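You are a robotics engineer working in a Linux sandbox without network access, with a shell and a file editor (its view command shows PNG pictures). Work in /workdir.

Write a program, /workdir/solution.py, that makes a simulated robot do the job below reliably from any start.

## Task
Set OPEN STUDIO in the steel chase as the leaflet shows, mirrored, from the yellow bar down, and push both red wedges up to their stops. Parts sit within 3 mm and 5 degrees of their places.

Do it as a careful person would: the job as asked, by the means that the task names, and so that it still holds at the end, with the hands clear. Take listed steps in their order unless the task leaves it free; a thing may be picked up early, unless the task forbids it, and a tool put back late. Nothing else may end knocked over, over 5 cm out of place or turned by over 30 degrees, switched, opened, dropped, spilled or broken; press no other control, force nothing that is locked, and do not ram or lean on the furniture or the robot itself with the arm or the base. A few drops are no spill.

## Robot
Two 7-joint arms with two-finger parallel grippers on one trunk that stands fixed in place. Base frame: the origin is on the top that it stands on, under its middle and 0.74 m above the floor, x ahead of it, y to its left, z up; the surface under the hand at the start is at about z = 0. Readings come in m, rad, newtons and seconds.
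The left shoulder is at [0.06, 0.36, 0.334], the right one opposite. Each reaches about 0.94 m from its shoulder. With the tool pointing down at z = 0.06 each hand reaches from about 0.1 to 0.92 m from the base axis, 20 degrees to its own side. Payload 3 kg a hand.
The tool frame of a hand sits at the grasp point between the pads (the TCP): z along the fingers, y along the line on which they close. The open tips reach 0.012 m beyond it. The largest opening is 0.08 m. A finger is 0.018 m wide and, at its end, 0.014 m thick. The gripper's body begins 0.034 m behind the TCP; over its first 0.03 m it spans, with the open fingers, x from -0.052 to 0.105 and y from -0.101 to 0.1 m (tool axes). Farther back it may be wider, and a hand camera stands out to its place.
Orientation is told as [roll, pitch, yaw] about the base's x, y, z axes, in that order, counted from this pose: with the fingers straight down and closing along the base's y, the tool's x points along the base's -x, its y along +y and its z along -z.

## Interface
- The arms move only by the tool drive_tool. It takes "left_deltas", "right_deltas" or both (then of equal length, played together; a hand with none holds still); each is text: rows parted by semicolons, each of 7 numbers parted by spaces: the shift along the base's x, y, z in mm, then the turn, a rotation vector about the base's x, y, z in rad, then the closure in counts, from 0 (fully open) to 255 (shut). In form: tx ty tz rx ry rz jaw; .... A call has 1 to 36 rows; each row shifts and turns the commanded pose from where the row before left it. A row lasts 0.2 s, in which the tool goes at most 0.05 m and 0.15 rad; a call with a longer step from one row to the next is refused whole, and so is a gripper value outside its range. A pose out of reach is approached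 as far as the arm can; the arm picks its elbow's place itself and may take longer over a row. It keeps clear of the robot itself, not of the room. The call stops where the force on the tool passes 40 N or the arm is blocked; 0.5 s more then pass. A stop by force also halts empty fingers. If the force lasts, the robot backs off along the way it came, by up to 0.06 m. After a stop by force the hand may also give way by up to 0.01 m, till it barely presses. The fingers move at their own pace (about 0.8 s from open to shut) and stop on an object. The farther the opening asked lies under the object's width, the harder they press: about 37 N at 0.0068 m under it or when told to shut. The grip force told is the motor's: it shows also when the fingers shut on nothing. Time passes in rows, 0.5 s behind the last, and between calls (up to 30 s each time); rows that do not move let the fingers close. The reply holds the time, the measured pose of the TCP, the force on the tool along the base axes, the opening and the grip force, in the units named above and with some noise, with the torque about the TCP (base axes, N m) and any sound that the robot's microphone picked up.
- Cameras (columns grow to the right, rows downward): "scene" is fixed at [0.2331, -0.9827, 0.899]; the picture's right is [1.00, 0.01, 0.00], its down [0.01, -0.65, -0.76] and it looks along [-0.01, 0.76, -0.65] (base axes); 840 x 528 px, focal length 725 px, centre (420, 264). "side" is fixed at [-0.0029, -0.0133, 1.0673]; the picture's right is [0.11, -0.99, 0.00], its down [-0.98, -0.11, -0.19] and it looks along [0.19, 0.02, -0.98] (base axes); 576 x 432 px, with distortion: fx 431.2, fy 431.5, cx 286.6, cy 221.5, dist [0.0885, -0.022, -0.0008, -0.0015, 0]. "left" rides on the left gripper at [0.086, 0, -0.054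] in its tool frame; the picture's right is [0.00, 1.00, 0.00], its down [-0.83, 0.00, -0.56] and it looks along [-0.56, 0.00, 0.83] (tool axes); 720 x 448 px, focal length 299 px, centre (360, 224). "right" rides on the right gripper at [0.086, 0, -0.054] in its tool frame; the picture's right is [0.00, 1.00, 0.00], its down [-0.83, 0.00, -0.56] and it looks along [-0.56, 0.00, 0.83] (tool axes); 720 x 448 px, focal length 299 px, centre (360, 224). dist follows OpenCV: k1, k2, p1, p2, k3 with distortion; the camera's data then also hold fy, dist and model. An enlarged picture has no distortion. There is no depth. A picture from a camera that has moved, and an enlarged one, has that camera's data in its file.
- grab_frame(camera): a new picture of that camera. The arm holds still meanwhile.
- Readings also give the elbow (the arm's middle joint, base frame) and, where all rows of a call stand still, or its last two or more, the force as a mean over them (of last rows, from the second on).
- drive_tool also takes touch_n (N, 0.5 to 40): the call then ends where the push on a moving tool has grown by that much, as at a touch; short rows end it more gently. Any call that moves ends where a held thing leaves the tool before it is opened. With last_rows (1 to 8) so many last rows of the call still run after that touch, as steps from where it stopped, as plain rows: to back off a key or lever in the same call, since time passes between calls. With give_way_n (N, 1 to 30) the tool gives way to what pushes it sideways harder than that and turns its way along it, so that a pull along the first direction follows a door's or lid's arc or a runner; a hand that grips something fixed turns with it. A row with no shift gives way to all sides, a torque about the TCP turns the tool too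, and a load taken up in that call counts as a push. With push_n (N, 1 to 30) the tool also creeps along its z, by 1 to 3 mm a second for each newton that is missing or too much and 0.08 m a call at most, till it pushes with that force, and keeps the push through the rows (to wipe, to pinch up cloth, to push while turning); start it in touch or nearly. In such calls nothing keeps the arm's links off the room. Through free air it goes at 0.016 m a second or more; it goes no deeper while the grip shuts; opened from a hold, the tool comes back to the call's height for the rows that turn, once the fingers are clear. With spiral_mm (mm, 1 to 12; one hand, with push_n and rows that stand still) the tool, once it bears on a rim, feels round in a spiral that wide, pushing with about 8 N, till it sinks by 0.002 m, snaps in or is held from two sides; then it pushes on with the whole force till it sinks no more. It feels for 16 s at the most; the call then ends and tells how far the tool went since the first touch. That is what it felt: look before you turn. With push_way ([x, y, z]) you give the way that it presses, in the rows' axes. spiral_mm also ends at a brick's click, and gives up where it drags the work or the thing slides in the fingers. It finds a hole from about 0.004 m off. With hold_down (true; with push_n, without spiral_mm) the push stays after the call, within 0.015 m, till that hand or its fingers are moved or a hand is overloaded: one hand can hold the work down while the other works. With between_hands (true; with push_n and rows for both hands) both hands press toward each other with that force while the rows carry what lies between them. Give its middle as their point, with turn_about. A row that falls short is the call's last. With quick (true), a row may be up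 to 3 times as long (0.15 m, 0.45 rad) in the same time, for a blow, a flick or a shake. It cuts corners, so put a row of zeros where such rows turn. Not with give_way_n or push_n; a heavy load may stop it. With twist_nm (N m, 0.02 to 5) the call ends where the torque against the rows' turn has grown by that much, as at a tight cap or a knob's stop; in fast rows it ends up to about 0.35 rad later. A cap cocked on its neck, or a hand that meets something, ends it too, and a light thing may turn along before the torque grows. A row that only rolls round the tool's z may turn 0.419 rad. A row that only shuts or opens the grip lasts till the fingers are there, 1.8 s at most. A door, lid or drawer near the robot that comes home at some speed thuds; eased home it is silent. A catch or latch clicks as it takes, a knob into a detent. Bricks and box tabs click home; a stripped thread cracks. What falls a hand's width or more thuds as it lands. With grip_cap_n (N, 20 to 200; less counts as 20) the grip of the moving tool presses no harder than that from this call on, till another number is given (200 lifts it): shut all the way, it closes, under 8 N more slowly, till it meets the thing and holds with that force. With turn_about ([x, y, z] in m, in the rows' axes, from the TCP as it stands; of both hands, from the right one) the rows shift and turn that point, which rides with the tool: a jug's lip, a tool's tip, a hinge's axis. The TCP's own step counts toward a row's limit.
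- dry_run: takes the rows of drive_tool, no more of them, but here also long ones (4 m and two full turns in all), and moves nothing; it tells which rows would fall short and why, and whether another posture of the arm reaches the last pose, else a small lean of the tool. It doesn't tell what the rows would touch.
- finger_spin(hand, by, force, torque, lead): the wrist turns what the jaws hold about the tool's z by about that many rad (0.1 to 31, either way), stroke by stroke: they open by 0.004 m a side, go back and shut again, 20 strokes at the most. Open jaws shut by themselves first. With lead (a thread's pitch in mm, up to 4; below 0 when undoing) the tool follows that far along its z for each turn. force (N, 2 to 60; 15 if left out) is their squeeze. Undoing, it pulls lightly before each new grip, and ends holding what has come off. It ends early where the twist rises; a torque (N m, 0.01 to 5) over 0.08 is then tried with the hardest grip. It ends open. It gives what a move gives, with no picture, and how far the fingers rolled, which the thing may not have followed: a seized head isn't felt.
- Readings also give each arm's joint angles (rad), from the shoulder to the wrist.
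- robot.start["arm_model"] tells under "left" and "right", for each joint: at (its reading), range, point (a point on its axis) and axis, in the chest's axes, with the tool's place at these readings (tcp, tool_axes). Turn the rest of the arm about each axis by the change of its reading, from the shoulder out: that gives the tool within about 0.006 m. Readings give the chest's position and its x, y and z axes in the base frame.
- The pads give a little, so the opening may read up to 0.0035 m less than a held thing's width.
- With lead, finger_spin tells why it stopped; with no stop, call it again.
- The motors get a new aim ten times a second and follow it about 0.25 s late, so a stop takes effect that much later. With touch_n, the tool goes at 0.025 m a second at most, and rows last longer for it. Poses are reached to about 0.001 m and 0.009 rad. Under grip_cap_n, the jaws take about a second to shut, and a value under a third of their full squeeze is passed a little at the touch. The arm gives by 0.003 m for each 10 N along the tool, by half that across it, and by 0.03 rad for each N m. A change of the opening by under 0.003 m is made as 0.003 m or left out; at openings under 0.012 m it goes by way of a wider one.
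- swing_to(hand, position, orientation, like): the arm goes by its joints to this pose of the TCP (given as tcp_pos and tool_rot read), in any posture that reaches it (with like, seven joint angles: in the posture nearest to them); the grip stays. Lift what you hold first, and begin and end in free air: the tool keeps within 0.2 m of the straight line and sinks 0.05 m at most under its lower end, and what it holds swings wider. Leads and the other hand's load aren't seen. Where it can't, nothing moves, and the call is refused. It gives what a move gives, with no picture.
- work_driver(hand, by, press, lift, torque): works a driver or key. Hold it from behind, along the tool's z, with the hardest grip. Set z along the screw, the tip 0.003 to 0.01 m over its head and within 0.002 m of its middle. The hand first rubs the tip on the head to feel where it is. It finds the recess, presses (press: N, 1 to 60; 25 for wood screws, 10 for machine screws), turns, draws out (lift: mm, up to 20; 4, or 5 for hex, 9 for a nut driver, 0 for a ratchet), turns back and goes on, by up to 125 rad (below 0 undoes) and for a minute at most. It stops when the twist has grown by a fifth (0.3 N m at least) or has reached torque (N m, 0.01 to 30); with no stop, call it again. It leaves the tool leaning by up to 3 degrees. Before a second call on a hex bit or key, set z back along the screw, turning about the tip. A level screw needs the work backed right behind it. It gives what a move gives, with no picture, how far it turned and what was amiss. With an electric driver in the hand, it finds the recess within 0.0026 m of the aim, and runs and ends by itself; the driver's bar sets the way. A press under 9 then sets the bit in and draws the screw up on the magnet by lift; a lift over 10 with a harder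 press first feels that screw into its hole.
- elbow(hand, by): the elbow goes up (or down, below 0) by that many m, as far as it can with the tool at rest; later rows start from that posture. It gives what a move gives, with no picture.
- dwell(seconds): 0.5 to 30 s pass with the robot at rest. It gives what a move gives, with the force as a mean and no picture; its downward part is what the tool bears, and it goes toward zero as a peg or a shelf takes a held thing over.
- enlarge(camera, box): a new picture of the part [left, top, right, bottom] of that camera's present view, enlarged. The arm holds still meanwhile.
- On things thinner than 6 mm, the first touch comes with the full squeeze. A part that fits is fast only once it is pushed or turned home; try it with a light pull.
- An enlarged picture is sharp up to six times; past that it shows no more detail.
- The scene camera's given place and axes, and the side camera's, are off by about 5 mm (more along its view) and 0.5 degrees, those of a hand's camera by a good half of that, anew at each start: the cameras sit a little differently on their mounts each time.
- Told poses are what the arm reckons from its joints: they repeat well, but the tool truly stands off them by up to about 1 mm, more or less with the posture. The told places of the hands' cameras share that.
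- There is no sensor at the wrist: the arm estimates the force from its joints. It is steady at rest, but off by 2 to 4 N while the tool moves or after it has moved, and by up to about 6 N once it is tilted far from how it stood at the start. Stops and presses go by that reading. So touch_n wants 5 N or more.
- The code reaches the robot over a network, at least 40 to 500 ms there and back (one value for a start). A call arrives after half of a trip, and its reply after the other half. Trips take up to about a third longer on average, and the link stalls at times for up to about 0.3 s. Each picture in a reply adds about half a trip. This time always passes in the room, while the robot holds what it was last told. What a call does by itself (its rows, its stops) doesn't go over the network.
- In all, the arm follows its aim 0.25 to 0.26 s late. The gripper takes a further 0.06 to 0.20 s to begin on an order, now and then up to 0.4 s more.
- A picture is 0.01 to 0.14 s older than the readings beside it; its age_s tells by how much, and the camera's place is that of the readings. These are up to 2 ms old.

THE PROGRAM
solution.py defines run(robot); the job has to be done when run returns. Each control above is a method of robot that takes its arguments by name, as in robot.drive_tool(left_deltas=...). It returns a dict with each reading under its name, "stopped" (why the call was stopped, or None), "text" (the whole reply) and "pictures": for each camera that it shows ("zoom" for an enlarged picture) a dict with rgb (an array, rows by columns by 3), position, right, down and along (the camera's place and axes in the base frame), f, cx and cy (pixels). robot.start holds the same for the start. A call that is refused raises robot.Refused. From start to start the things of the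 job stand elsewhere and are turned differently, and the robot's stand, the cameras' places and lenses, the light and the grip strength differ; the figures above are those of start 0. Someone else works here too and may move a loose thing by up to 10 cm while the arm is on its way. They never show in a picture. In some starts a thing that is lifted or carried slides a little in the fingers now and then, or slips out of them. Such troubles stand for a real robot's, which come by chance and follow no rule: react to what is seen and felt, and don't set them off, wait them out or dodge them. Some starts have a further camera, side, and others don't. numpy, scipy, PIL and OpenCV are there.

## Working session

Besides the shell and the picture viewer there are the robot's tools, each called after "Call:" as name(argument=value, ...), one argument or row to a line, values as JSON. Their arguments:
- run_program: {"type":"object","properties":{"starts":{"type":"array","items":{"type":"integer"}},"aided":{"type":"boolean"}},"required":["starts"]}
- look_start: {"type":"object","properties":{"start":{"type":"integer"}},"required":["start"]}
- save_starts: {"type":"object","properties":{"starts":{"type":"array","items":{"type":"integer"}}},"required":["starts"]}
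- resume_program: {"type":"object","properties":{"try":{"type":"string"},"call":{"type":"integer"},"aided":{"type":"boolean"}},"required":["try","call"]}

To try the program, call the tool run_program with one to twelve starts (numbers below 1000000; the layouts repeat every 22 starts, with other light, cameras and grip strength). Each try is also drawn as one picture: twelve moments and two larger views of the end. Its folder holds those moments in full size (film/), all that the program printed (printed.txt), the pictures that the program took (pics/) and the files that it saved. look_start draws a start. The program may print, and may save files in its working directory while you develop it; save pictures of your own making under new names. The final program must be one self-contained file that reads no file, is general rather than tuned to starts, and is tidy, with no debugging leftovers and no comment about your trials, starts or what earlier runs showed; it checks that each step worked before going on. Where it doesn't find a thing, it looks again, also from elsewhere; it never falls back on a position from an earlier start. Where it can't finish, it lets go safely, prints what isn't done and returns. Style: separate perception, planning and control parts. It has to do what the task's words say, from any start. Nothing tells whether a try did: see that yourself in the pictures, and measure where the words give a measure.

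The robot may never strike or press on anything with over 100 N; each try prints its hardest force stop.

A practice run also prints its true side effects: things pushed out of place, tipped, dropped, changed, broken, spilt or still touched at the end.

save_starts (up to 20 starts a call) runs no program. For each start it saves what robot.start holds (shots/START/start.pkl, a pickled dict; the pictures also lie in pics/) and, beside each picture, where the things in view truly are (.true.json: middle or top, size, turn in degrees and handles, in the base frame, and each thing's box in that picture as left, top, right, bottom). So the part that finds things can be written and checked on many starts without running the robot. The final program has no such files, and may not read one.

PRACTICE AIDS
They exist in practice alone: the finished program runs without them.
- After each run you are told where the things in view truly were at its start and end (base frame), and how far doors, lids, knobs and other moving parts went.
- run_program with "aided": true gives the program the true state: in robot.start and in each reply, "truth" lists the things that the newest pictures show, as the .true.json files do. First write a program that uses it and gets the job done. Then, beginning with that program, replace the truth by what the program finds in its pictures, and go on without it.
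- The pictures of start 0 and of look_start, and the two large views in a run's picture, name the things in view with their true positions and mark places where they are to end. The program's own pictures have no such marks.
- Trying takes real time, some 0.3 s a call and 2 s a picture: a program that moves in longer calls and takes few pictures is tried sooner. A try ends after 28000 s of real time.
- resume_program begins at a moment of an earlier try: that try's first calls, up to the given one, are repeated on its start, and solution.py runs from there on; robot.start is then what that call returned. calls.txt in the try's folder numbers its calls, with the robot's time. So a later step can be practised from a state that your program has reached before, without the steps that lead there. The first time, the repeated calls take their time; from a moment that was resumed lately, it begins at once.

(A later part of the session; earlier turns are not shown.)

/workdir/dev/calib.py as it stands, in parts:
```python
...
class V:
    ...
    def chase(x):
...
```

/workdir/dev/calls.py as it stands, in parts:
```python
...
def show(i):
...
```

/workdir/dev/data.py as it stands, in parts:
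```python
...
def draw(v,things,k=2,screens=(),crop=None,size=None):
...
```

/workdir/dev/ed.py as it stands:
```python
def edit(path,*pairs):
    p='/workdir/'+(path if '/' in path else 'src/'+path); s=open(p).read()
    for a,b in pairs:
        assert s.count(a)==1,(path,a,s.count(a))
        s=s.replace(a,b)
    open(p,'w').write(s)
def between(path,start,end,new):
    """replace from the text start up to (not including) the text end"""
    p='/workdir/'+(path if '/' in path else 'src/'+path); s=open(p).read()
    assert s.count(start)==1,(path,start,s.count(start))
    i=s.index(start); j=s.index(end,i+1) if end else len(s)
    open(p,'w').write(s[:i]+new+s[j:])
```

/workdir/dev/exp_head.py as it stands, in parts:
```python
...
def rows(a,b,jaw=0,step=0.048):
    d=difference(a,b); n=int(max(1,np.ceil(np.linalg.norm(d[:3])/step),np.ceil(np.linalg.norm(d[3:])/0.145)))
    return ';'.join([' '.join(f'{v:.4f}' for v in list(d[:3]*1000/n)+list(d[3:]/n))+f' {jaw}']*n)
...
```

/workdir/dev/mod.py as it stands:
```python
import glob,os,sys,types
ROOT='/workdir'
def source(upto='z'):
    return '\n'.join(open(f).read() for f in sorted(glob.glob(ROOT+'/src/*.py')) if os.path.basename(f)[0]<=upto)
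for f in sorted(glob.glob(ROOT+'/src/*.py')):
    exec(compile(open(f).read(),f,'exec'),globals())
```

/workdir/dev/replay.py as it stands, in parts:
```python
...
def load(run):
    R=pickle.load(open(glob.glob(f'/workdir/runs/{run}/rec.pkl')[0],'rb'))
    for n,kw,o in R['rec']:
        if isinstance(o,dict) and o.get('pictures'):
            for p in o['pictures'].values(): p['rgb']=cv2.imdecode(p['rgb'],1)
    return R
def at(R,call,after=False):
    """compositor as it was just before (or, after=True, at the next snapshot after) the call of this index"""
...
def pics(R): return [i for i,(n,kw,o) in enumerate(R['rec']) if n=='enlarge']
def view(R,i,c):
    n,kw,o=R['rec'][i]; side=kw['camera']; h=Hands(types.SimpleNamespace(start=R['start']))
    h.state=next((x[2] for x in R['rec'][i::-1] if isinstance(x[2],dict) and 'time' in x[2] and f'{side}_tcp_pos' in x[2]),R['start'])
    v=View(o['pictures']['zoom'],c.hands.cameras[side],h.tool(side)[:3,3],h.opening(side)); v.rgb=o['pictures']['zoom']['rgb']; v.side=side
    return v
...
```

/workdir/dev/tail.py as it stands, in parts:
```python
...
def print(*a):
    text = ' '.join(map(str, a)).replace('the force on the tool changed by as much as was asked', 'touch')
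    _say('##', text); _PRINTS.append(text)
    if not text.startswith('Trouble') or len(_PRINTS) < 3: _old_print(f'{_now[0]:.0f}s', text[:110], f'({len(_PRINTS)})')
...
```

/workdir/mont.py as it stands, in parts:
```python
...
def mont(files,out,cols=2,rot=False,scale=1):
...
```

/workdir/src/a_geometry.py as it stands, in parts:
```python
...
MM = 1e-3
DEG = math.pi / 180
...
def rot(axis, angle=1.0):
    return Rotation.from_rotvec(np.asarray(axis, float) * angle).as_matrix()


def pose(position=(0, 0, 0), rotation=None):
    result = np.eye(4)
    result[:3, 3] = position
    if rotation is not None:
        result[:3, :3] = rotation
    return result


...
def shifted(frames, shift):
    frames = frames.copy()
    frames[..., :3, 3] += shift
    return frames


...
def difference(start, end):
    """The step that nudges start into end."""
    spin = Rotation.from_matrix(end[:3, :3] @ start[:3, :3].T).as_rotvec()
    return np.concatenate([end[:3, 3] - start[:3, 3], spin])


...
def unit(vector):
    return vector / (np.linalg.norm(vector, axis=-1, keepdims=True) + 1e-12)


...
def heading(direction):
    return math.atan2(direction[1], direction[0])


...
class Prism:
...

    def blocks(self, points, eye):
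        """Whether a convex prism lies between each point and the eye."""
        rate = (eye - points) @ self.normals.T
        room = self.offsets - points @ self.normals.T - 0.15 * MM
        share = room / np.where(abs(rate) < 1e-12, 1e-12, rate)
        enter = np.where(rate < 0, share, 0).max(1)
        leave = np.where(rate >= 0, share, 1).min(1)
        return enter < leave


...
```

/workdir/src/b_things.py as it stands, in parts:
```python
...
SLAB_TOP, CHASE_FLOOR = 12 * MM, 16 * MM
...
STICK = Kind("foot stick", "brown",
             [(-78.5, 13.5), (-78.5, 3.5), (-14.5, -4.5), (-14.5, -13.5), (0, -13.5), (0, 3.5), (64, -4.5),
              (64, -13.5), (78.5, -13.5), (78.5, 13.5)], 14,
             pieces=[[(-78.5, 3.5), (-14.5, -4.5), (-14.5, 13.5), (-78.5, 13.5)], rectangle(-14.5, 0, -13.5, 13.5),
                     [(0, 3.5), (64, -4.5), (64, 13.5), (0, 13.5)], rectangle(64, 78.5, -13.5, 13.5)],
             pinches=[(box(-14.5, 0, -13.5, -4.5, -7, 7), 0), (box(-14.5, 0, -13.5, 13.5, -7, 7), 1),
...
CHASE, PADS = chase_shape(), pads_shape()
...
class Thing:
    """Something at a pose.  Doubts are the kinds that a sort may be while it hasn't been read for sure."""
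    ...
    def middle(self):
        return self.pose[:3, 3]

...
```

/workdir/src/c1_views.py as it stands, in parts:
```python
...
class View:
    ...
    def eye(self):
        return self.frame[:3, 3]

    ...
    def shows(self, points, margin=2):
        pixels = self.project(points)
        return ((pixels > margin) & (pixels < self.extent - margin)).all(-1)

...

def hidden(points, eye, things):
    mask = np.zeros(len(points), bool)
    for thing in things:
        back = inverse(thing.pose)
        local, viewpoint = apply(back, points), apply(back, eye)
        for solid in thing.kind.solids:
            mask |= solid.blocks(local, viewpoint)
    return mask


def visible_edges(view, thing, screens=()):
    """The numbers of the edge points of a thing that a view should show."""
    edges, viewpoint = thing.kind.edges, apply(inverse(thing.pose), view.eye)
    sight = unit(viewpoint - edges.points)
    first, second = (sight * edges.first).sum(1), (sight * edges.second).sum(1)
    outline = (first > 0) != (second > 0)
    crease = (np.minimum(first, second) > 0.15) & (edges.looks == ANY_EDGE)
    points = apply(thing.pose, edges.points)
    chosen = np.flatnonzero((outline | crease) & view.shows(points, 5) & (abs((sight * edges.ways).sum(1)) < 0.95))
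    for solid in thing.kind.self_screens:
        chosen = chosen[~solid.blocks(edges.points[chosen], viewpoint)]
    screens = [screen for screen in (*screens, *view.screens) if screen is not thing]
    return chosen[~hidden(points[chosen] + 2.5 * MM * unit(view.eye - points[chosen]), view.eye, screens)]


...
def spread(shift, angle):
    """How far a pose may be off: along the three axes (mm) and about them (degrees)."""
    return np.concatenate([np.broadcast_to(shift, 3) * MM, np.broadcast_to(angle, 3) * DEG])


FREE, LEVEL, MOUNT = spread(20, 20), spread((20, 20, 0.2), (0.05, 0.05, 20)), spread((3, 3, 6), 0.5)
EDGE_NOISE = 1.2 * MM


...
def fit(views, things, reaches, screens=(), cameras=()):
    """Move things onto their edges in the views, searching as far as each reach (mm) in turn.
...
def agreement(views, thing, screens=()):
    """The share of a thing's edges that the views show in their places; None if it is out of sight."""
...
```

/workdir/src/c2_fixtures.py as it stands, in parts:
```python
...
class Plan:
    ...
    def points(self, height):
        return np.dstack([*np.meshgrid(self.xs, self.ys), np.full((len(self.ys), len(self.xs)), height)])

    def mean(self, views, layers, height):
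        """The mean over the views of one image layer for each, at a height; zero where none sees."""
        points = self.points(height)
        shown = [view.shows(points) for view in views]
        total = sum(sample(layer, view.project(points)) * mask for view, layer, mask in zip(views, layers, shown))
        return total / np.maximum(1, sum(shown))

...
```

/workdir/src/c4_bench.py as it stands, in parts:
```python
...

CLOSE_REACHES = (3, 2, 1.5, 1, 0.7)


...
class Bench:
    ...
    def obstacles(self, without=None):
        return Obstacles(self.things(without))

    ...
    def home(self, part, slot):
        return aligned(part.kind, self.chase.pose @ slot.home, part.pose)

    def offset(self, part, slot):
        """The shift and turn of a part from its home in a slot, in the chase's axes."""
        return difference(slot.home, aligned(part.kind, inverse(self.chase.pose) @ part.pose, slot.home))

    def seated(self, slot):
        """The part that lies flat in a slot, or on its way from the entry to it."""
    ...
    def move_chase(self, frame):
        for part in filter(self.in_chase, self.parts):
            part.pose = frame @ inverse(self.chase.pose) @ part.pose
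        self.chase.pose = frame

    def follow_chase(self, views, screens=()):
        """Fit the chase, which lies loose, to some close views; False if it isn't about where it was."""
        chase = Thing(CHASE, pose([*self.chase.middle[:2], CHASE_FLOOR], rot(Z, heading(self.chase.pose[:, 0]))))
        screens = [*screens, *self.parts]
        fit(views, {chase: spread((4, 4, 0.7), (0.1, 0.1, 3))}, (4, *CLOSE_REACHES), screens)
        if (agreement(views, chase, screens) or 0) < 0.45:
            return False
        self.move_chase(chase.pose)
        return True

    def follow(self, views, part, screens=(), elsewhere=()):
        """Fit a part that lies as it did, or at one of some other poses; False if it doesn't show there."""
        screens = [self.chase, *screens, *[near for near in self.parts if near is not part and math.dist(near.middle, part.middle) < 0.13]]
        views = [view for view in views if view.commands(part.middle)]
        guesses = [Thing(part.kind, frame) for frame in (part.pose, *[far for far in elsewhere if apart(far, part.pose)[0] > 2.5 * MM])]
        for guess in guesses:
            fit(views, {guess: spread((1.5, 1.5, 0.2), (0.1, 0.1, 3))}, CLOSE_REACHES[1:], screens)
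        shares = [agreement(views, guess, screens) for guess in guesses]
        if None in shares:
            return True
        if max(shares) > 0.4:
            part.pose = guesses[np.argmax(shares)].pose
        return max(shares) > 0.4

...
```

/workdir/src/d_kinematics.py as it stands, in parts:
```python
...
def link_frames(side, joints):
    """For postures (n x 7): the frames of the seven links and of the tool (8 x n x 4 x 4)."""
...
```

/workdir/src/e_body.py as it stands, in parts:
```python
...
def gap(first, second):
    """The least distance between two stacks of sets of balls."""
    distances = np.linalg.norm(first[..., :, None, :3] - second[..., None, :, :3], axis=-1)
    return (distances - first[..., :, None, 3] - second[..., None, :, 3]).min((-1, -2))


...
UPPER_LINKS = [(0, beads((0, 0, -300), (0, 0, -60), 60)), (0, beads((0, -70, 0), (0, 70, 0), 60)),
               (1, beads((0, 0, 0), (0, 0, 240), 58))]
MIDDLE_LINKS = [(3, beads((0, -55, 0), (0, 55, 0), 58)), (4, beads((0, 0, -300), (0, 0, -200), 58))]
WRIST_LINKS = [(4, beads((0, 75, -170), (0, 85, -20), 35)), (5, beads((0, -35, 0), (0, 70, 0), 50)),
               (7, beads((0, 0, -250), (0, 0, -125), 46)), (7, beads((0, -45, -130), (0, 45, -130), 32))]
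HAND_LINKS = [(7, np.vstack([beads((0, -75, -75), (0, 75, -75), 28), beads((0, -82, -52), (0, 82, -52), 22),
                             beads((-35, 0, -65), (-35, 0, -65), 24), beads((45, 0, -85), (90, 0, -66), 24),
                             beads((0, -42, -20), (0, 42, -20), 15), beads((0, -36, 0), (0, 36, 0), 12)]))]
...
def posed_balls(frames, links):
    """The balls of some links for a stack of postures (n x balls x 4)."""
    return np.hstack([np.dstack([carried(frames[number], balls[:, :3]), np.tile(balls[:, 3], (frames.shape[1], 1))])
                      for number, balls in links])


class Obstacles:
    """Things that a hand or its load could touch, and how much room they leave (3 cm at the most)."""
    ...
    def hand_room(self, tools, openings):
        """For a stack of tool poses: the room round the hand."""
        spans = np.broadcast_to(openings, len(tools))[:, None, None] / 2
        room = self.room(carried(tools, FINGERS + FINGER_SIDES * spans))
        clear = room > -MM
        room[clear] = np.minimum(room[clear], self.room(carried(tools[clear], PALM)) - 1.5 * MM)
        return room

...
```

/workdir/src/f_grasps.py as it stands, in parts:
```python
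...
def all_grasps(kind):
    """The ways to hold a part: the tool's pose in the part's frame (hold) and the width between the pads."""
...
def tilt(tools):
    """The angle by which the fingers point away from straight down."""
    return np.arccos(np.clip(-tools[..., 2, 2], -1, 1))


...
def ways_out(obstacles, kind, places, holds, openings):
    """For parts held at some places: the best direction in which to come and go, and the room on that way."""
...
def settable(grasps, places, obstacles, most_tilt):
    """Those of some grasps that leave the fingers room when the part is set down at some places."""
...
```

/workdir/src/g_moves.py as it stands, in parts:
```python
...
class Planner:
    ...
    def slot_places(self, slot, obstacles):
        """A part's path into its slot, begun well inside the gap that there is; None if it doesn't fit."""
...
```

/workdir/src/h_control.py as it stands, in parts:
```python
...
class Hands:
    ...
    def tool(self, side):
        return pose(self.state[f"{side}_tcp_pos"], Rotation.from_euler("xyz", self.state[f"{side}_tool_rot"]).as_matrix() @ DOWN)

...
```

View /workdir/pics/a.png

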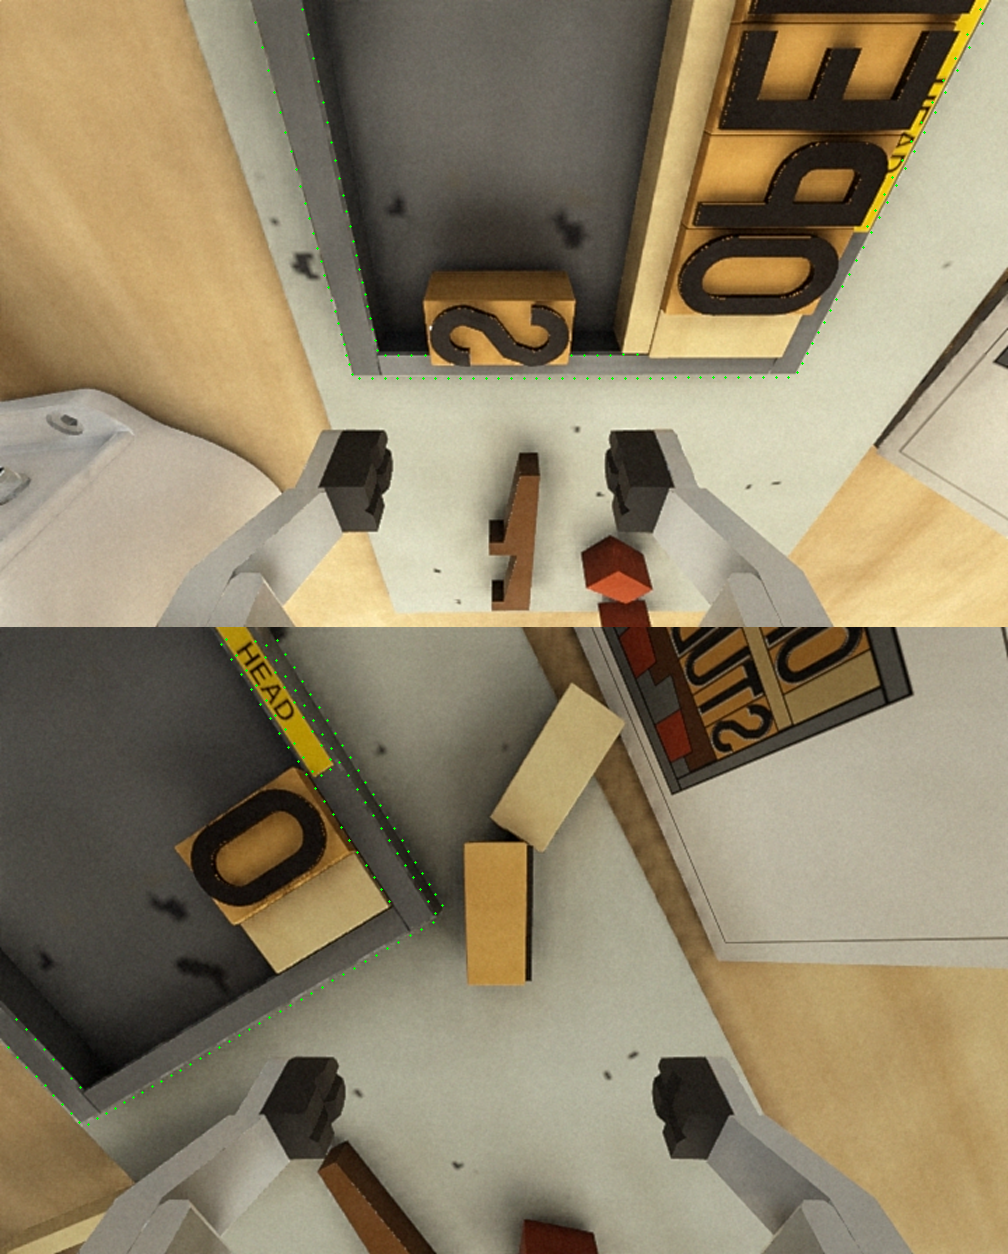

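```bash
cd /workdir && cat > /tmp/a.py <<'E'
import sys; sys.path.insert(0,'/workdir/dev')
from replay import *
ims=[]
R=load('017_start47')
for i in (538,712):
    c=at(R,i); v=view(R,i,c); b=c.bench; scr=[]
    if c.load: scr=[Thing(c.load.part.kind,v.tool@c.load.part.pose)]
    im0=draw(v,[b.chase],2,screens=b.parts+scr); print(b.chase.middle*1000,agreement([v],b.chase,b.parts+scr))
    b.follow_chase([v],scr); print(b.chase.middle*1000,agreement([v],b.chase,b.parts+scr),v.eye*1000)
    im=draw(v,[b.chase],2,screens=b.parts+scr)
    ims+=[x[80:380,560:1440] if i==538 else x[330:630,300:1180] for x in (im0,im)]
mont(ims,'/workdir/pics/a.png',1)
E
OMP_NUM_THREADS=1 python3 /tmp/a.py
```

```text
[ 295.36 -140.46   15.07] 0.5557976029849085
[ 295.02 -142.76   15.2 ] 0.7041345104777612 [224.79 -31.8  165.38]
[ 295.03 -139.33   15.48] 0.6117684618010738
[ 290.02 -140.19   15.21] 0.7572323995257173 [ 314.88 -130.01  150.08]
```

View /workdir/pics/a.png

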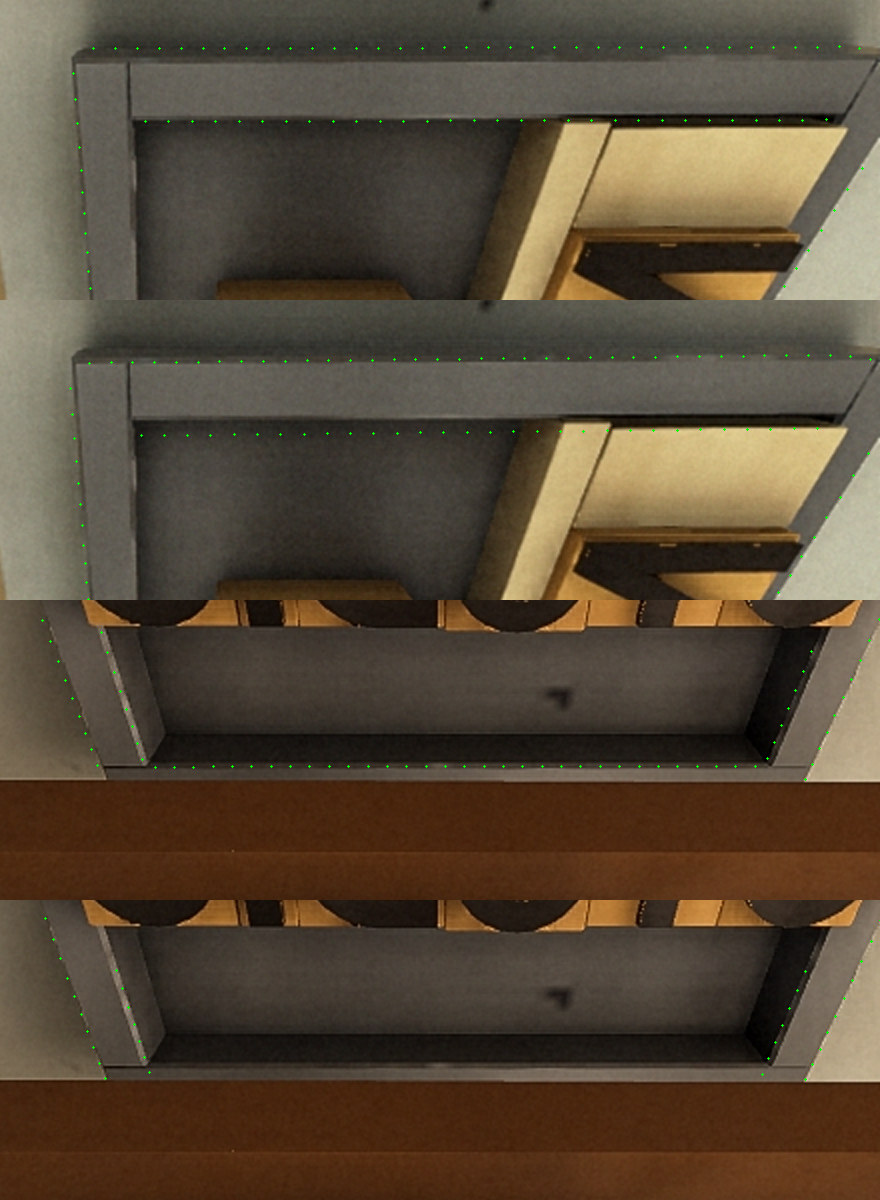

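```bash
cd /workdir && python3 - <<'E'
import sys; sys.path.insert(0,'dev')
from ed import *
between('c4_bench.py','''        chase = Thing(CHASE, pose([*self.chase.middle[:2], CHASE_FLOOR]''','''    def follow(self''','''        screens, guesses = [*screens, *self.parts], []
        for reaches, handicap in ((CLOSE_REACHES[2:], 0), ((4, *CLOSE_REACHES), HC)):
            guess = Thing(CHASE, pose([*self.chase.middle[:2], CHASE_FLOOR], rot(Z, heading(self.chase.pose[:, 0]))))
            fit(views, {guess: spread((reaches[0], reaches[0], 0.7), (0.1, 0.1, reaches[0]))}, reaches, screens)
            guesses.append(((agreement(views, guess, screens) or 0) - handicap, guess))
        share, guess = max(guesses, key=lambda guess: guess[0])
        if share > 0.42:
            self.move_chase(guess.pose)
        return share > 0.42

''')
edit('c4_bench.py',('CLOSE_REACHES = (3, 2, 1.5, 1, 0.7)','CLOSE_REACHES = (3, 2, 1.5, 1, 0.7)\nHC = 0.15'))
E
cat > dev/t_chase.py <<'E'
import sys; sys.path.insert(0,'/workdir/dev')
from replay import *
import mod
def one(run):
    R=load(run); rows=[]; rng=np.random.default_rng(0)
    P=pics(R)[12:]; S=[at(R,i,True).bench.chase.pose for i in P[:-1]]; ref=pose(np.median([s[:3,3] for s in S],0),rot(Z,np.median([heading(s[:,0]) for s in S])))
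    for i in P[:-1]:
        c=at(R,i); v=view(R,i,c); b=c.bench
        if math.dist(v.eye[:2],b.chase.middle[:2])>0.17 or v.eye[2]>0.2 or not v.shows(b.chase.middle,20) or v.focal>310: continue
        scr=[]
        if c.load: scr=[Thing(c.load.part.kind,v.tool@(at(R,i,True).load or c.load).part.pose)]
        b.move_chase(ref)
        for s,p in zip(c.slots,c.seated()):
            if p and abs(b.offset(p,s)[:2]).max()<3.5*MM: p.pose=b.home(p,s)
        row=[i]; a=rng.uniform(0,6.3)
        for hc in (0.05,0.1,0.15):
            mod.HC=hc
            for r in (0,1.2,3):
                b.move_chase(shifted(ref,rot(Z,a)@X*r*MM)); ok=b.follow_chase([v],scr); d=difference(ref,b.chase.pose)
                row.append(np.hypot(*d[:2])*1000 if ok else -1)
        rows.append(row)
    return np.array(rows,float)
if __name__=='__main__':
    import multiprocessing as mp
    with mp.Pool(2) as p: A=np.vstack(p.map(one,sys.argv[1:]))[:,1:]
    print(len(A)); print('fail',(A<0).sum(0)); print('>1.3',(A>1.3).sum(0)); print('>2  ',(A>2).sum(0)); print('rms',np.sqrt((A.clip(0)**2).mean(0)))
E
time OMP_NUM_THREADS=1 python3 dev/t_chase.py 017_start44 017_start47 017_start28 017_start31
```

```text
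294
fail [0 0 0 0 0 0 0 0 0]
>1.3 [ 5 11 19  5 14 34  5 15 63]
>2   [ 0  1  8  0  1 14  0  0 27]
rms [0.56 0.64 0.8  0.56 0.67 0.92 0.55 0.67 1.11]
real	0m32.892s
user	0m52.796s
sys	0m0.697s
```

```bash
cd /workdir && python3 - <<'E'
import sys; sys.path.insert(0,'dev')
from ed import *
edit('a_geometry.py',('''    def blocks(self, points, eye):
        """Whether a convex prism lies between each point and the eye."""''','''    def blocks(self, points, eye, margin=0.0):
        """Whether a convex prism, grown by a margin, lies between each point and the eye."""'''),
('''self.offsets - points @ self.normals.T - 0.15 * MM''','''self.offsets - points @ self.normals.T + margin - 0.15 * MM'''))
edit('c1_views.py',('def hidden(points, eye, things):','def hidden(points, eye, things, margin=0.0):'),
('mask |= solid.blocks(local, viewpoint)','mask |= solid.blocks(local, viewpoint, margin)'),
('''    """The numbers of the edge points of a thing that a view should show."""''','''    """The numbers of the edge points of a thing that a view should show.

    The chase's edges are faint, so they don't count near the bolder ones of the parts.
    """'''),
('''    return chosen[~hidden(points[chosen] + 2.5 * MM * unit(view.eye - points[chosen]), view.eye, screens)]''',
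'''    nearer = points[chosen] + 2.5 * MM * unit(view.eye - points[chosen])
    return chosen[~hidden(nearer, view.eye, screens, BERTH * (thing.kind is CHASE))]'''),
('EDGE_NOISE = 1.2 * MM','EDGE_NOISE = 1.2 * MM\nBERTH = 3*MM'))
edit('dev/t_chase.py',('''        for hc in (0.05,0.1,0.15):
            mod.HC=hc''','''        for mod.HC,mod.BERTH in ((0.05,0.003),(0.1,0.003),(0.02,0.003)):'''))
E
time OMP_NUM_THREADS=1 python3 dev/t_chase.py 017_start44 017_start47 017_start28 017_start31; cat > /tmp/a.py <<'E'
import sys; sys.path.insert(0,'/workdir/dev')
from replay import *
import mod
R=load('017_start47')
for i in (538,553,712):
  for mod.HC,mod.BERTH in ((0.05,0),(0.05,0.003),(0.1,0.003)):
    c=at(R,i); v=view(R,i,c); b=c.bench; scr=[]
    if c.load: scr=[Thing(c.load.part.kind,v.tool@c.load.part.pose)]
    b.follow_chase([v],scr); print(i,b.chase.middle*1000,agreement([v],b.chase,b.parts+scr))
E
python3 /tmp/a.py
```

```text
294
fail [0 0 0 0 0 0 0 0 0]
>1.3 [ 7 15 40  6 15 56  9 17 34]
>2   [ 1  3 20  1  3 30  3  3 17]
rms [0.63 0.74 1.03 0.62 0.72 1.15 0.67 0.75 0.99]
538 [ 294.84 -139.73   15.32] 0.7151339340241286
538 [ 294.97 -139.71   15.45] 0.6416477056792425
538 [ 294.97 -139.71   15.45] 0.6416477056792425
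553 [ 295.07 -142.64   15.15] 0.7510261211125764
553 [ 295.23 -142.67   15.55] 0.8125149091948565
553 [ 295.23 -142.67   15.55] 0.8125149091948565
712 [ 294.2  -140.1    15.19] 0.824052674564948
712 [ 295.03 -140.43   15.75] 0.7705444131604114
712 [ 295.03 -140.43   15.75] 0.7705444131604114
real	0m31.525s
user	0m49.662s
sys	0m0.693s
```

```bash
cd /workdir && python3 - <<'E'
import sys; sys.path.insert(0,'dev')
from ed import *
edit('a_geometry.py',('''    def blocks(self, points, eye, margin=0.0):
        """Whether a convex prism, grown by a margin, lies between each point and the eye."""''','''    def blocks(self, points, eye):
        """Whether a convex prism lies between each point and the eye."""'''),
('''self.offsets - points @ self.normals.T + margin - 0.15 * MM''','''self.offsets - points @ self.normals.T - 0.15 * MM'''))
edit('c1_views.py',('def hidden(points, eye, things, margin=0.0):','def hidden(points, eye, things):'),
('mask |= solid.blocks(local, viewpoint, margin)','mask |= solid.blocks(local, viewpoint)'),
('''    """The numbers of the edge points of a thing that a view should show.

    The chase's edges are faint, so they don't count near the bolder ones of the parts.
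    """''','''    """The numbers of the edge points of a thing that a view should show."""'''),
('''view.eye, screens, BERTH * (thing.kind is CHASE))]''','view.eye, screens)]'),
('BERTH = 3*MM','BERTH = 0.15'),('np.minimum(first, second) > 0.15','np.minimum(first, second) > BERTH'))
edit('dev/t_chase.py',('''((0.05,0.003),(0.1,0.003),(0.02,0.003))''','''((0.05,0.07),(0.05,0.0),(0.1,0.0))'''))
E
time OMP_NUM_THREADS=1 python3 dev/t_chase.py 017_start44 017_start47 017_start28 017_start31; sed -i 's/((0.05,0),(0.05,0.003),(0.1,0.003))/((0.05,0.15),(0.05,0.07),(0.05,0.0))/; s/    b.follow_chase(\[v\],scr); print(i,/    p0=b.chase.middle*1000; b.follow_chase([v],scr); print(i,p0,/' /tmp/a.py; python3 /tmp/a.py
```

```text
294
fail [0 0 0 0 0 0 0 0 0]
>1.3 [ 5 11 24  4 13 25  4 17 41]
>2   [ 0  0  6  0  0  7  0  0 16]
rms [0.54 0.66 0.8  0.52 0.65 0.81 0.52 0.67 0.93]
538 [ 295.36 -140.46   15.07] [ 294.84 -139.73   15.32] 0.7151339340241286
538 [ 295.36 -140.46   15.07] [ 294.96 -140.92   15.17] 0.6372131969042104
538 [ 295.36 -140.46   15.07] [ 294.84 -140.98   15.3 ] 0.6382727349376051
553 [ 296.35 -142.1    14.65] [ 295.07 -142.64   15.15] 0.7510261211125764
553 [ 296.35 -142.1    14.65] [ 295.07 -140.34   15.1 ] 0.7283068379172288
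553 [ 296.35 -142.1    14.65] [ 295.07 -140.34   15.1 ] 0.7283068379172288
712 [ 295.03 -139.33   15.48] [ 294.2  -140.1    15.19] 0.824052674564948
712 [ 295.03 -139.33   15.48] [ 294.2  -140.1    15.19] 0.824052674564948
712 [ 295.03 -139.33   15.48] [ 294.2  -140.1    15.19] 0.824052674564948
real	0m36.335s
user	0m57.883s
sys	0m0.518s
```

```bash
cd /workdir && python3 - <<'E'
import sys; sys.path.insert(0,'dev')
from ed import *
edit('c1_views.py',('\nBERTH = 0.15',''),('> BERTH','> 0.04'))
edit('c4_bench.py',('\nHC = 0.15',''),('HC)','0.06)'))
E
python3 dev/calls.py 017_start47 633:636 -t | cut -c1-420; cat > /tmp/a.py <<'E'
import sys; sys.path.insert(0,'/workdir/dev')
from replay import *
R=load('017_start47')
names='UPPER MIDDLE WRIST HAND'.split(); L=(UPPER_LINKS,MIDDLE_LINKS,WRIST_LINKS,HAND_LINKS)
def show(ql,qr):
    fl,fr=link_frames('left',ql),link_frames('right',qr)
    print(np.round(ql,2),(fl[-1,0,:3,3]*1000).round(),sorted((round(gap(posed_balls(fl,a),posed_balls(fr,b))[0]*1000),n,m) for a,n in zip(L,names) for b,m in zip(L,names))[:3])
for i in (634,635,647,648,657,658,675,686,687,713,714):
    n,kw,o=R['rec'][i]
    if isinstance(o,str): print(i,'refused goal',end=' '); last=next(x[2] for x in R['rec'][i::-1] if isinstance(x[2],dict) and 'left_joint angles' in x[2]); show(np.array(kw['like']),last['right_joint angles']) if kw['hand']=='left' else print(kw)
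    elif 'left_joint angles' in o: print(i,n,end=' '); show(o['left_joint angles'],o['right_joint angles'])
E
python3 /tmp/a.py
```

```text
633 swing_to l [ 324.8 -324.4  235.2] [   5.2   -7.7 -139. ] like [0.56, 0.78, 0.83, 1.47, -0.54, 1.0, -0.95] -> [ 324.7 -324.8  234.7] F[-0.4 -0.7 -0.5] w31.9 
time: 1052.4
left_tcp_pos: [0.3247, -0.3248, 0.2347]
left_tool_rot: [0.089, -0.135, -2.426]
left_ft_force: [-0.4, -0.7, -0.5]
left_wrist_torque: [0.04, -0.03, -0.22]
left_grip_width: 0.0319
left_gripper_force: 0.0
left_joint angles: [0.576, 0.775, 0.812, 1.473, -0.524, 0.998, -0.963]
left_elbow: [0.247, 0.167, 0.5199]
right_tcp_pos: [0.441, -0.5936, 0.3306]
right_tool_rot: [0.0, -0.002, 0.0]
right_ft_force: [-0.1, -1.6, 1.6]
right_wrist_torque: [0.06, 0.01, -0.02]
right_grip_width: 0.0
right_gripper_force: 26.3
right_joint angles: [-0.536, -0.298, -0.012, 2.4, -0.003, 1.04, -0.546]
right_elbow: [0.0469, -0.354, 0.66]
chest position: [-0.0001, 0.0, 0.3341]
chest axes: [[1.0, 0.0001, 0.0], [-0.0001, 1.0, 0.0], [0.0, 0.0, 1.0]]
634 swing_to l [ 265.4 -373.6   93.5] [  0.    0.  179.6] like [0.83, 1.16, 0.79, 1.14, -0.8, 1.14, -1.53] REFUSED it found no way there; nothing moved
635 drive_tool l n11 d[ -59.4  -49.2 -141.7] r[  7.7  -5.9 -41.6] j153  -> [ 276.9 -368.8  122.6] F[ 0.7  0.  -0.1] w31.9 
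time: 1056.3
left_tcp_pos: [0.2769, -0.3688, 0.1226]
left_tool_rot: [0.028, -0.023, -3.018]
left_ft_force: [0.7, 0.0, -0.1]
left_wrist_torque: [0.14, 0.01, -0.04]
left_grip_width: 0.0319
left_gripper_force: 0.0
left_joint angles: [0.588, 1.518, 1.482, 1.152, -1.475, 1.478, -1.281]
left_elbow: [0.2769, 0.1161, 0.343]
left hand out of reach, approached as far as the arm can: row 10 (row 10: the arm would meet the other arm; short by 0.016 m and 0.07 rad)
right_tcp_pos: [0.4409, -0.5937, 0.3306]
right_tool_rot: [0.0, -0.002, 0.0]
right_ft_force: [-0.3, -1.7, 1.4]
right_wrist_torque: [0.08, -0.01, -0.02]
right_grip_width: 0.0
right_gripper_force: 25.6
right_joint angles: [-0.536, -0.298, -0.014, 2.4, -0.003, 1.04, -0.546]
right_elbow: [0.0469, -0.354, 0.66]
left joints allow a turn about the tool's z of: [2.269, -0.873]
chest position: [-0.0001, 0.0, 0.3341]
chest axes: [[1.0, 0.0, 0.0], [0.0, 1.0, 0.0], [0.0, 0.0, 1.0]]
636 swing_to l [ 302.5 -348.2  176.5] [   1.6   -1.2 -172.8] like [0.5, 1.49, 1.57, 1.22, -1.48, 1.57, -1.29] -> [ 302.8 -348.4  176.3] F[ 0.6 -0.1 -1.1] w31.9 
time: 1057.5
left_tcp_pos: [0.3028, -0.3484, 0.1763]
left_tool_rot: [0.029, -0.021, -3.016]
left_ft_force: [0.6, -0.1, -1.1]
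left_wrist_torque: [-0.07, -0.05, -0.12]
left_grip_width: 0.0319
left_gripper_force: 0.1
left_joint angles: [0.501, 1.436, 1.511, 1.223, -1.41, 1.527, -1.297]
left_elbow: [0.2961, 0.1371, 0.372]
right_tcp_pos: [0.441, -0.5936, 0.3306]
right_tool_rot: [0.0, -0.002, 0.0]
right_ft_force: [-0.8, -1.4, 0.5]
right_wrist_torque: [0.05, -0.11, 0.07]
right_grip_width: 0.0
right_gripper_force: 25.6
right_joint angles: [-0.536, -0.298, -0.014, 2.4, -0.002, 1.04, -0.546]
right_elbow: [0.0469, -0.354, 0.66]
chest position: [-0.0001, 0.0, 0.3341]
chest axes: [[1.0, 0.0, 0.0], [0.0, 1.0, 0.0], [0.0, 0.0, 1.0]]

634 refused goal [ 0.83  1.16  0.79  1.14 -0.8   1.14 -1.53] [ 265. -374.   94.] [(34, 'WRIST', 'UPPER'), (87, 'HAND', 'UPPER'), (154, 'MIDDLE', 'UPPER')]
635 drive_tool [ 0.59  1.52  1.48  1.15 -1.48  1.48 -1.28] [ 278. -369.  124.] [(58, 'WRIST', 'UPPER'), (101, 'HAND', 'UPPER'), (144, 'WRIST', 'WRIST')]
647 refused goal [ 1.04  1.05  0.39  1.11 -0.39  1.05 -0.14] [ 280. -377.   94.] [(32, 'WRIST', 'UPPER'), (57, 'HAND', 'UPPER'), (128, 'MIDDLE', 'UPPER')]
648 drive_tool [ 0.78  1.13  0.79  1.15 -0.78  1.15  0.02] [ 297. -363.  108.] [(57, 'WRIST', 'UPPER'), (73, 'HAND', 'UPPER'), (141, 'WRIST', 'HAND')]
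657 refused goal [ 1.15  0.84  0.14  1.54  0.03  0.43 -0.38] [ 280. -373.   96.] [(41, 'WRIST', 'UPPER'), (56, 'HAND', 'UPPER'), (136, 'MIDDLE', 'UPPER')]
658 drive_tool [ 0.98  0.88  0.33  1.53 -0.26  0.45 -0.2 ] [ 281. -373.   96.] [(58, 'HAND', 'UPPER'), (58, 'WRIST', 'UPPER'), (159, 'MIDDLE', 'UPPER')]
675 drive_tool [ 0.58  1.56  1.54  1.16 -1.54  1.51 -1.27] [ 278. -369.  124.] [(59, 'WRIST', 'UPPER'), (102, 'HAND', 'UPPER'), (144, 'WRIST', 'WRIST')]
686 refused goal [ 1.16  0.84  0.13  1.54  0.04  0.43 -0.38] [ 280. -373.   96.] [(40, 'WRIST', 'UPPER'), (56, 'HAND', 'UPPER'), (135, 'MIDDLE', 'UPPER')]
687 drive_tool [ 1.03  0.87  0.28  1.54 -0.21  0.44 -0.22] [ 280. -373.   95.] [(54, 'WRIST', 'UPPER'), (56, 'HAND', 'UPPER'), (153, 'MIDDLE', 'UPPER')]
713 refused goal {'hand': 'right', 'position': [0.30722507115326586, 0.014514598501203702, 0.09252096557623896], 'orientation': [-0.002409894266211632, -0.0036055258398783874, 1.5736494788843596], 'like': [1.2013072981353188, 0.2053709962214752, -0.19486956680831136, 2.5690329238987712, 0.10948889181101926, 0.3686460956773283, -0.665226890756303]}
714 drive_tool [-0.55 -0.3  -0.    2.4   0.    1.04 -0.56] [441. 594. 331.] [(228, 'UPPER', 'WRIST'), (271, 'UPPER', 'HAND'), (341, 'MIDDLE', 'WRIST')]
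```

View /workdir/runs/017_start47/film.png

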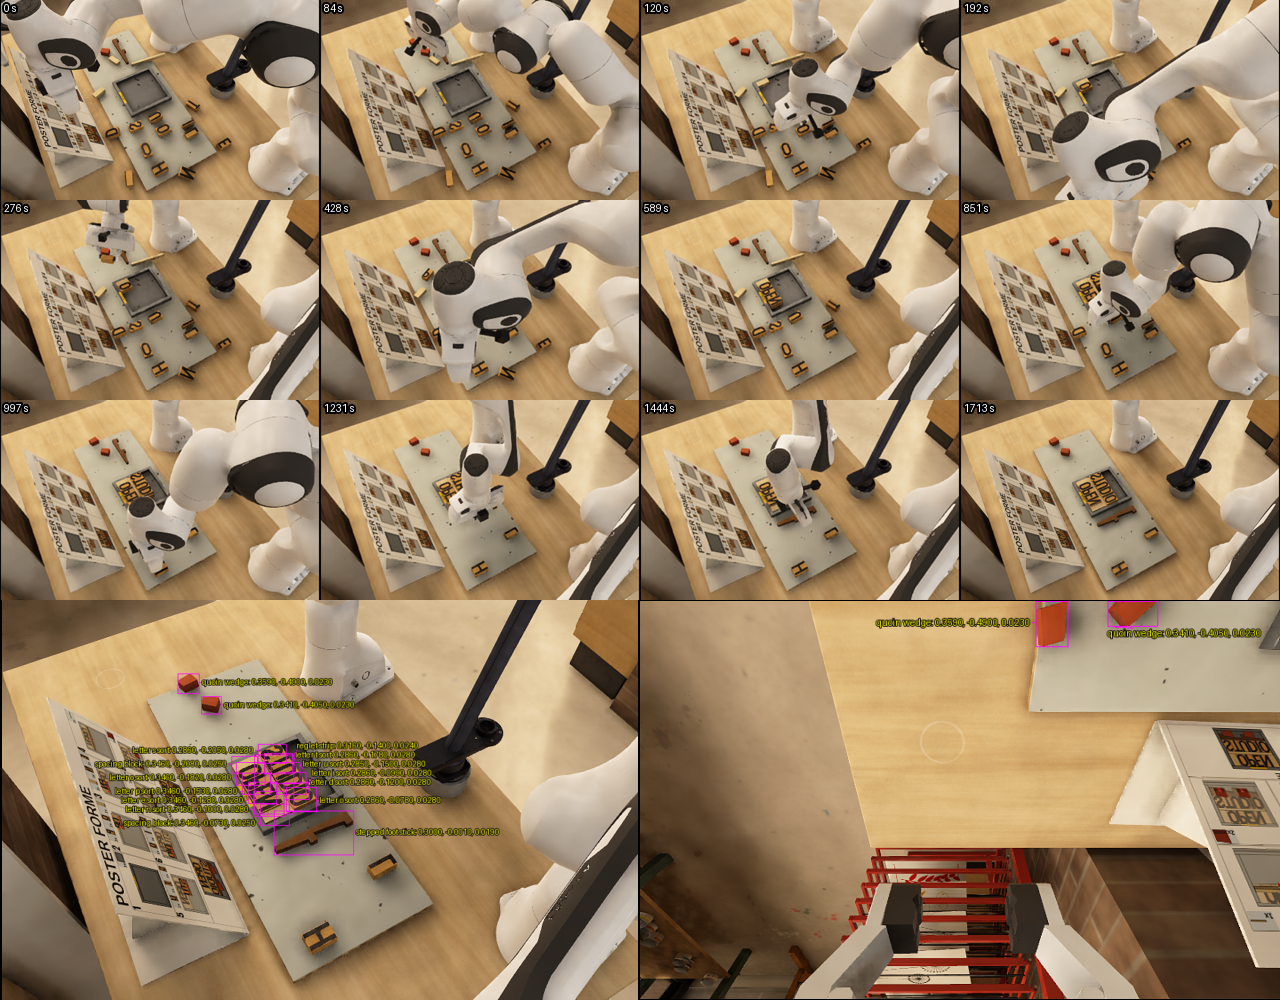

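```bash
cd /workdir && cat > /tmp/a.py <<'E'
import sys; sys.path.insert(0,'/workdir/dev')
from replay import *
R=load('017_start47')
for call in (633,740):
    c=at(R,call); b=c.bench; P=c.planner; slot=c.slots[13]; part=next(p for p in b.parts if p.kind is STICK); ob=b.obstacles(part)
    places=P.slot_places(slot,ob)
    g=all_grasps(STICK); g=g[tilt(part.pose@g['hold'])<72*DEG]; g=settable(g,places,ob,22*DEG)
    r1=ob.hand_room(part.pose@g['aim'],g['width']+g['slack']); r2=Obstacles([Thing(STICK)]).hand_room(g['aim'],g['width']+g['slack'])
    w,r3=ways_out(ob,STICK,part.pose,g['aim'],g['width']+g['slack'])
    print(call,part.middle,b.slab.middle,len(g))
    for i in np.argsort(-np.minimum(np.minimum(r1,r2),r3))[:7]: print((g['hold'][i,:3,3]*1000).round(1),g['hold'][i,:3,0].round(1),g['width'][i],round(g['cost'][i],1),np.round([r1[i]*1000,r2[i]*1000,r3[i]*1000],1))
    print(Counter((round(x['width']*1000),x['turn']) for x in g))
E
OMP_NUM_THREADS=1 python3 /tmp/a.py
```

```text
633 [ 0.28 -0.38  0.02] [ 0.32 -0.14  0.01] 104
[ -7.2 -15.    8. ] [ 0.  1. -0.] 0.0145 2.3 [3.6 1.9 3.6]
[ -7.2 -15.   10.6] [ 0.  1. -0.] 0.0145 2.6 [6.2 1.9 6.2]
[ -7.2 -12.5  10.6] [ 0.   1.  -0.2] 0.0145 2.5 [4.8 0.5 4.8]
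[ -7.2 -12.5  10.6] [ 0.  -1.   0.2] 0.0145 2.5 [4.8 0.5 4.8]
[ -7.2 -15.5  10.6] [-0.   1.   0.2] 0.0145 2.7 [4.8 0.4 4.8]
[ -7.2 -12.5   8. ] [ 0.   1.  -0.2] 0.0145 2.4 [2.2 0.1 2.2]
[ -7.2 -12.5   8. ] [ 0.  -1.   0.2] 0.0145 2.4 [2.2 0.1 2.2]
Counter({(14, np.int64(18)): 14, (14, np.int64(19)): 14, (14, np.int64(53)): 14, (14, np.int64(54)): 14, (14, np.int64(17)): 13, (14, np.int64(55)): 13, (14, np.int64(20)): 6, (14, np.int64(52)): 6, (14, np.int64(16)): 5, (14, np.int64(56)): 5})
740 [ 0.3  -0.    0.02] [ 0.32 -0.14  0.01] 100
[ -7.2 -12.5  10.6] [ 0.   1.  -0.2] 0.0145 2.8 [4.5 0.5 4.5]
[ -7.2 -12.5  10.6] [ 0.  -1.   0.2] 0.0145 2.8 [4.5 0.5 4.5]
[ -7.2 -15.5  10.6] [ 0.  -1.  -0.2] 0.0145 3.0 [4.5 0.4 4.5]
[ -7.2 -15.5  10.6] [-0.   1.   0.2] 0.0145 3.0 [4.5 0.4 4.5]
[ -7.2 -12.5   8. ] [ 0.  -1.   0.2] 0.0145 2.6 [1.9 0.1 1.9]
[ -7.2 -12.5   8. ] [ 0.   1.  -0.2] 0.0145 2.6 [1.9 0.1 1.9]
[ -7.2 -13.    8. ] [ 0.  1. -0.] 0.0145 1.1 [ 3.3 -0.1  3.3]
Counter({(14, np.int64(19)): 14, (14, np.int64(53)): 14, (14, np.int64(17)): 13, (14, np.int64(55)): 13, (14, np.int64(18)): 12, (14, np.int64(54)): 12, (14, np.int64(20)): 6, (14, np.int64(52)): 6, (14, np.int64(16)): 5, (14, np.int64(56)): 5})
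```

```bash
cd /workdir && sed -n 1,14p runs/017_start28/trace.txt | cut -c1-150; sed -n 33,42p runs/017_start47/trace.txt | cut -c1-150; python3 dev/calls.py 017_start47 141:147 | cut -c1-150;  python3 dev/calls.py 017_start47 193:198 | cut -c1-150; python3 dev/calls.py 017_start47 89:94 | cut -c1-150; grep -B3 -A6 "##.*stick" runs/017_start31/trace.txt | cut -c1-150
```

```text
    28 c22  SEARCH wed wed T P U N H S L O O D E I foo spa spa reg [-2.5 2.3 -0.2 0.7 2.8 -0.1] [0.7 -0.3 0.5 -6.7 -0.5 -3.5]
    28 c22  PICK spacing block [427 -80 20] right set cost 1.3 tilt 0/0 w50 [-3.6 0.0 -8.7]
    58 c24     refit spa e0.98 f0.99 l0.00 lean 0 [0.2 -0.2 -0.2] | true spacing  [0 -0 -1] t0
    66 c29     picked 49.4
    70 c31     in hand [-0.2 -0.0 -0.5][0.0 0.2 -0.0] 0.98
    80 c37    push spa y [0.0 -21.3] -0.1
    92 c47       -> [-0.4 0.1] 0.1 chase [295.0 60.0 15.5]
    92 c47  PICK O [399 260 23] right set cost 1.1 tilt 0/0 w50 [0.0 0.0 4.9]
    98 c50     refit O e0.83 f0.91 l0.75 lean 0 [0.3 0.6 -0.2] | true letter o [-0 1 -1] t0
   107 c55     STOP drive_tool stopped in row 5 (right hand): the held thing left the tool of 5
   107 c55  ## Trouble: the right hand was stopped: stopped in row 5 (right hand): the held thing left the tool; trying again.
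   117 c61  LOOKED missing: [] [] 
   117 c61  PICK O [392 261 23] right set cost 1.8 tilt 0/0 w50 [-0.0 0.0 4.9]
   129 c66     refit O e0.84 f0.91 l0.73 lean 0 [0.8 1.3 -0.1] | true letter o [-0 0 -1] t0
   267 c139    refit P e0.73 f0.96 l0.96 lean 0 [0.4 -0.6 0.0] | true letter p [-0 -1 -1] t90
   276 c144    picked 49.3
   276 c145 REFUSED swing_to it found no way there; nothing moved
   281 c146    STOP drive_tool stopped in row 19 (right hand): the held thing left the tool of 36
   281 c146 ## Trouble: the right hand was stopped: stopped in row 19 (right hand): the held thing left the tool; trying again.
   288 c151 LOOKED missing: ['P'] [('P', '[404 -242 24]', '[0.9 -0.5 -0.0]'), ('P', '[473 -60 28]', '[0.2 0.9 0.3]')] 
   288 c151 inspect P [404 -242 24] [0.9 -0.5 -0.0]
   299 c157    refit P e0.72 f0.92 l0.37 lean 0 [-0.6 0.6 -0.0] | true letter p [-1 1 -1] t90
   299 c157    -> P [403 -241 24] [0.9 -0.5 0.0] True
   299 c157 inspect P [473 -60 28] [0.2 0.9 0.3]
141 drive_tool r n11 d[ -0.   0. -35.] r[0. 0. 0.] j77 T -> [ 355.8 -306.4   30. ] F[ 2.5 -0.6  1.6] w55.7 
142 drive_tool r n1 d[0. 0. 0.] r[0. 0. 0.] j255  -> [ 355.8 -306.4   30.1] F[ 2.4 -0.5  1.5] w49.3 
143 drive_tool r n6 d[ 0.2 -0.  65. ] r[-0.2  0.1  0.1] j255  -> [ 356.2 -306.7   95. ] F[ 2.  -1.5  0.3] w49.3 
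144 swing_to r [ 364.2 -303.1   97.3] [  0. -33. 150.] like [-0.0, 0.08, 0.05, 2.67, 0.38, 0.92, -2.88] REFUSED it found no way there; nothing moved
145 drive_tool r n36 d[ 6.1 10.2  2.6] r[ -20.4 -111.7  215.4] j255  -> [ 364.7 -274.4  100.1] F[ 2.3 -0.1  1.3] w9.5 STOP stopped in row 19 
146 swing_to r [ 384.7 -191.6  172.4] [-29.4  30.6  -1. ] like [0.53, 0.15, 0.04, 2.33, -0.17, 1.38, 0.54] -> [ 384.7 -190.6  172.8] F[ 0.5  0.2 -0.8]
147 drive_tool r n1 d[0. 0. 0.] r[0. 0. 0.] j0  -> [ 385.  -191.8  172.5] F[ 0.  -0.7 -1.6] w79.6 

193 drive_tool r n2 d[  0.1  -0.2 -30. ] r[0.  0.  1.1] j77  -> [ 383.5 -286.8   65.8] F[ 1.4 -2.4  0.5] w55.7 
194 drive_tool r n11 d[  0.   0. -35.] r[0. 0. 0.] j77 T -> [ 383.  -286.8   30.7] F[ 0.7 -0.5  2.5] w55.7 
195 drive_tool r n1 d[0. 0. 0.] r[0. 0. 0.] j255  -> [ 383.  -287.    29.6] F[ 0.6 -0.3  1.3] w49.5 
196 drive_tool r n5 d[ 0.1 -0.2 65. ] r[-0.1 -0.  -0.1] j255  -> [ 382.5 -287.1   95. ] F[1.9 0.1 0.1] w35.4 STOP stopped in row 5 (
197 swing_to r [ 402.5 -233.5  174.5] [35.1  7.7 51.9] like [-1.0, 0.04, 1.19, 2.49, 0.37, 1.17, -0.91] -> [ 402.6 -233.9  174.5] F[ 0.9 -1.3  0.1] w0
198 swing_to r [ 446.4 -230.8  172.4] [-29.4  30.6 -36. ] like [0.16, 0.26, 0.14, 2.16, 0.03, 1.45, 0.78] -> [ 446.1 -230.9  172.4] F[-0.5 -0.3  1. ] 

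89 drive_tool r n3 d[  0.4   0.9 -42.4] r[0.  0.  0.1] j32  -> [471.4 177.4  54.3] F[-0.6 -1.5 -0.2] w70.0 
90 drive_tool r n11 d[ 19.1 -18.8 -22.5] r[0. 0. 0.] j32 T -> [490.9 158.2  30.8] F[ 1.6 -0.5  1.7] w70.0 
91 drive_tool r n1 d[0. 0. 0.] r[0. 0. 0.] j255  -> [490.8 158.4  30.9] F[ 1.4 -0.1  1.7] w52.6 
92 drive_tool r n1 d[0. 0. 0.] r[0. 0. 0.] j32  -> [490.8 158.4  30.8] F[ 1.4 -0.2  1.7] w69.5 
93 drive_tool r n6 d[-18.9  18.5  65. ] r[ 0.   0.1 -0.2] j32  -> [471.2 176.8  95.5] F[ 1.6 -0.9 -0.3] w69.5 
94 swing_to r [480.1 240.2 172.4] [ 29.4  30.6 176. ] like [1.22, 1.04, -0.19, 0.92, -0.48, 1.53, -1.72] -> [480.3 239.8 172.5] F[ 1.2 -2.7 -0.2] w69.

   834 c469      -> [-1.4 -0.5] 0.0 chase [295.7 58.9 15.1]
   834 c469 PICK foot stick [277 -311 16] right lay cost 3.7 tilt 38/30 w27 [-5.9 0.0 12.9]
   841 c472    refit foo e0.93 f0.91 l0.00 lean 19 [-0.3 -0.2 0.3] | true stepped  [0 0 0] t19
   852 c478 ## Trouble: the foot stick wasn't gripped as planned; trying again.
   858 c483    refit foo None [0.0 0.0 0.0] | true stepped  [14 95 9] t0
   858 c483 LOOKED missing: [] [] 
   858 c483 PICK foot stick [263 -406 7] right lay cost 3.2 tilt 30/30 w27 [-8.6 0.0 12.9]
   863 c485    refit foo e0.81 f0.95 l0.00 lean 0 [0.0 0.6 0.1] | true stepped  [-0 0 0] t0
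   872 c490    picked 26.2
   875 c492    in hand [0.2 0.0 0.0][-0.1 0.2 0.0] 0.94
```

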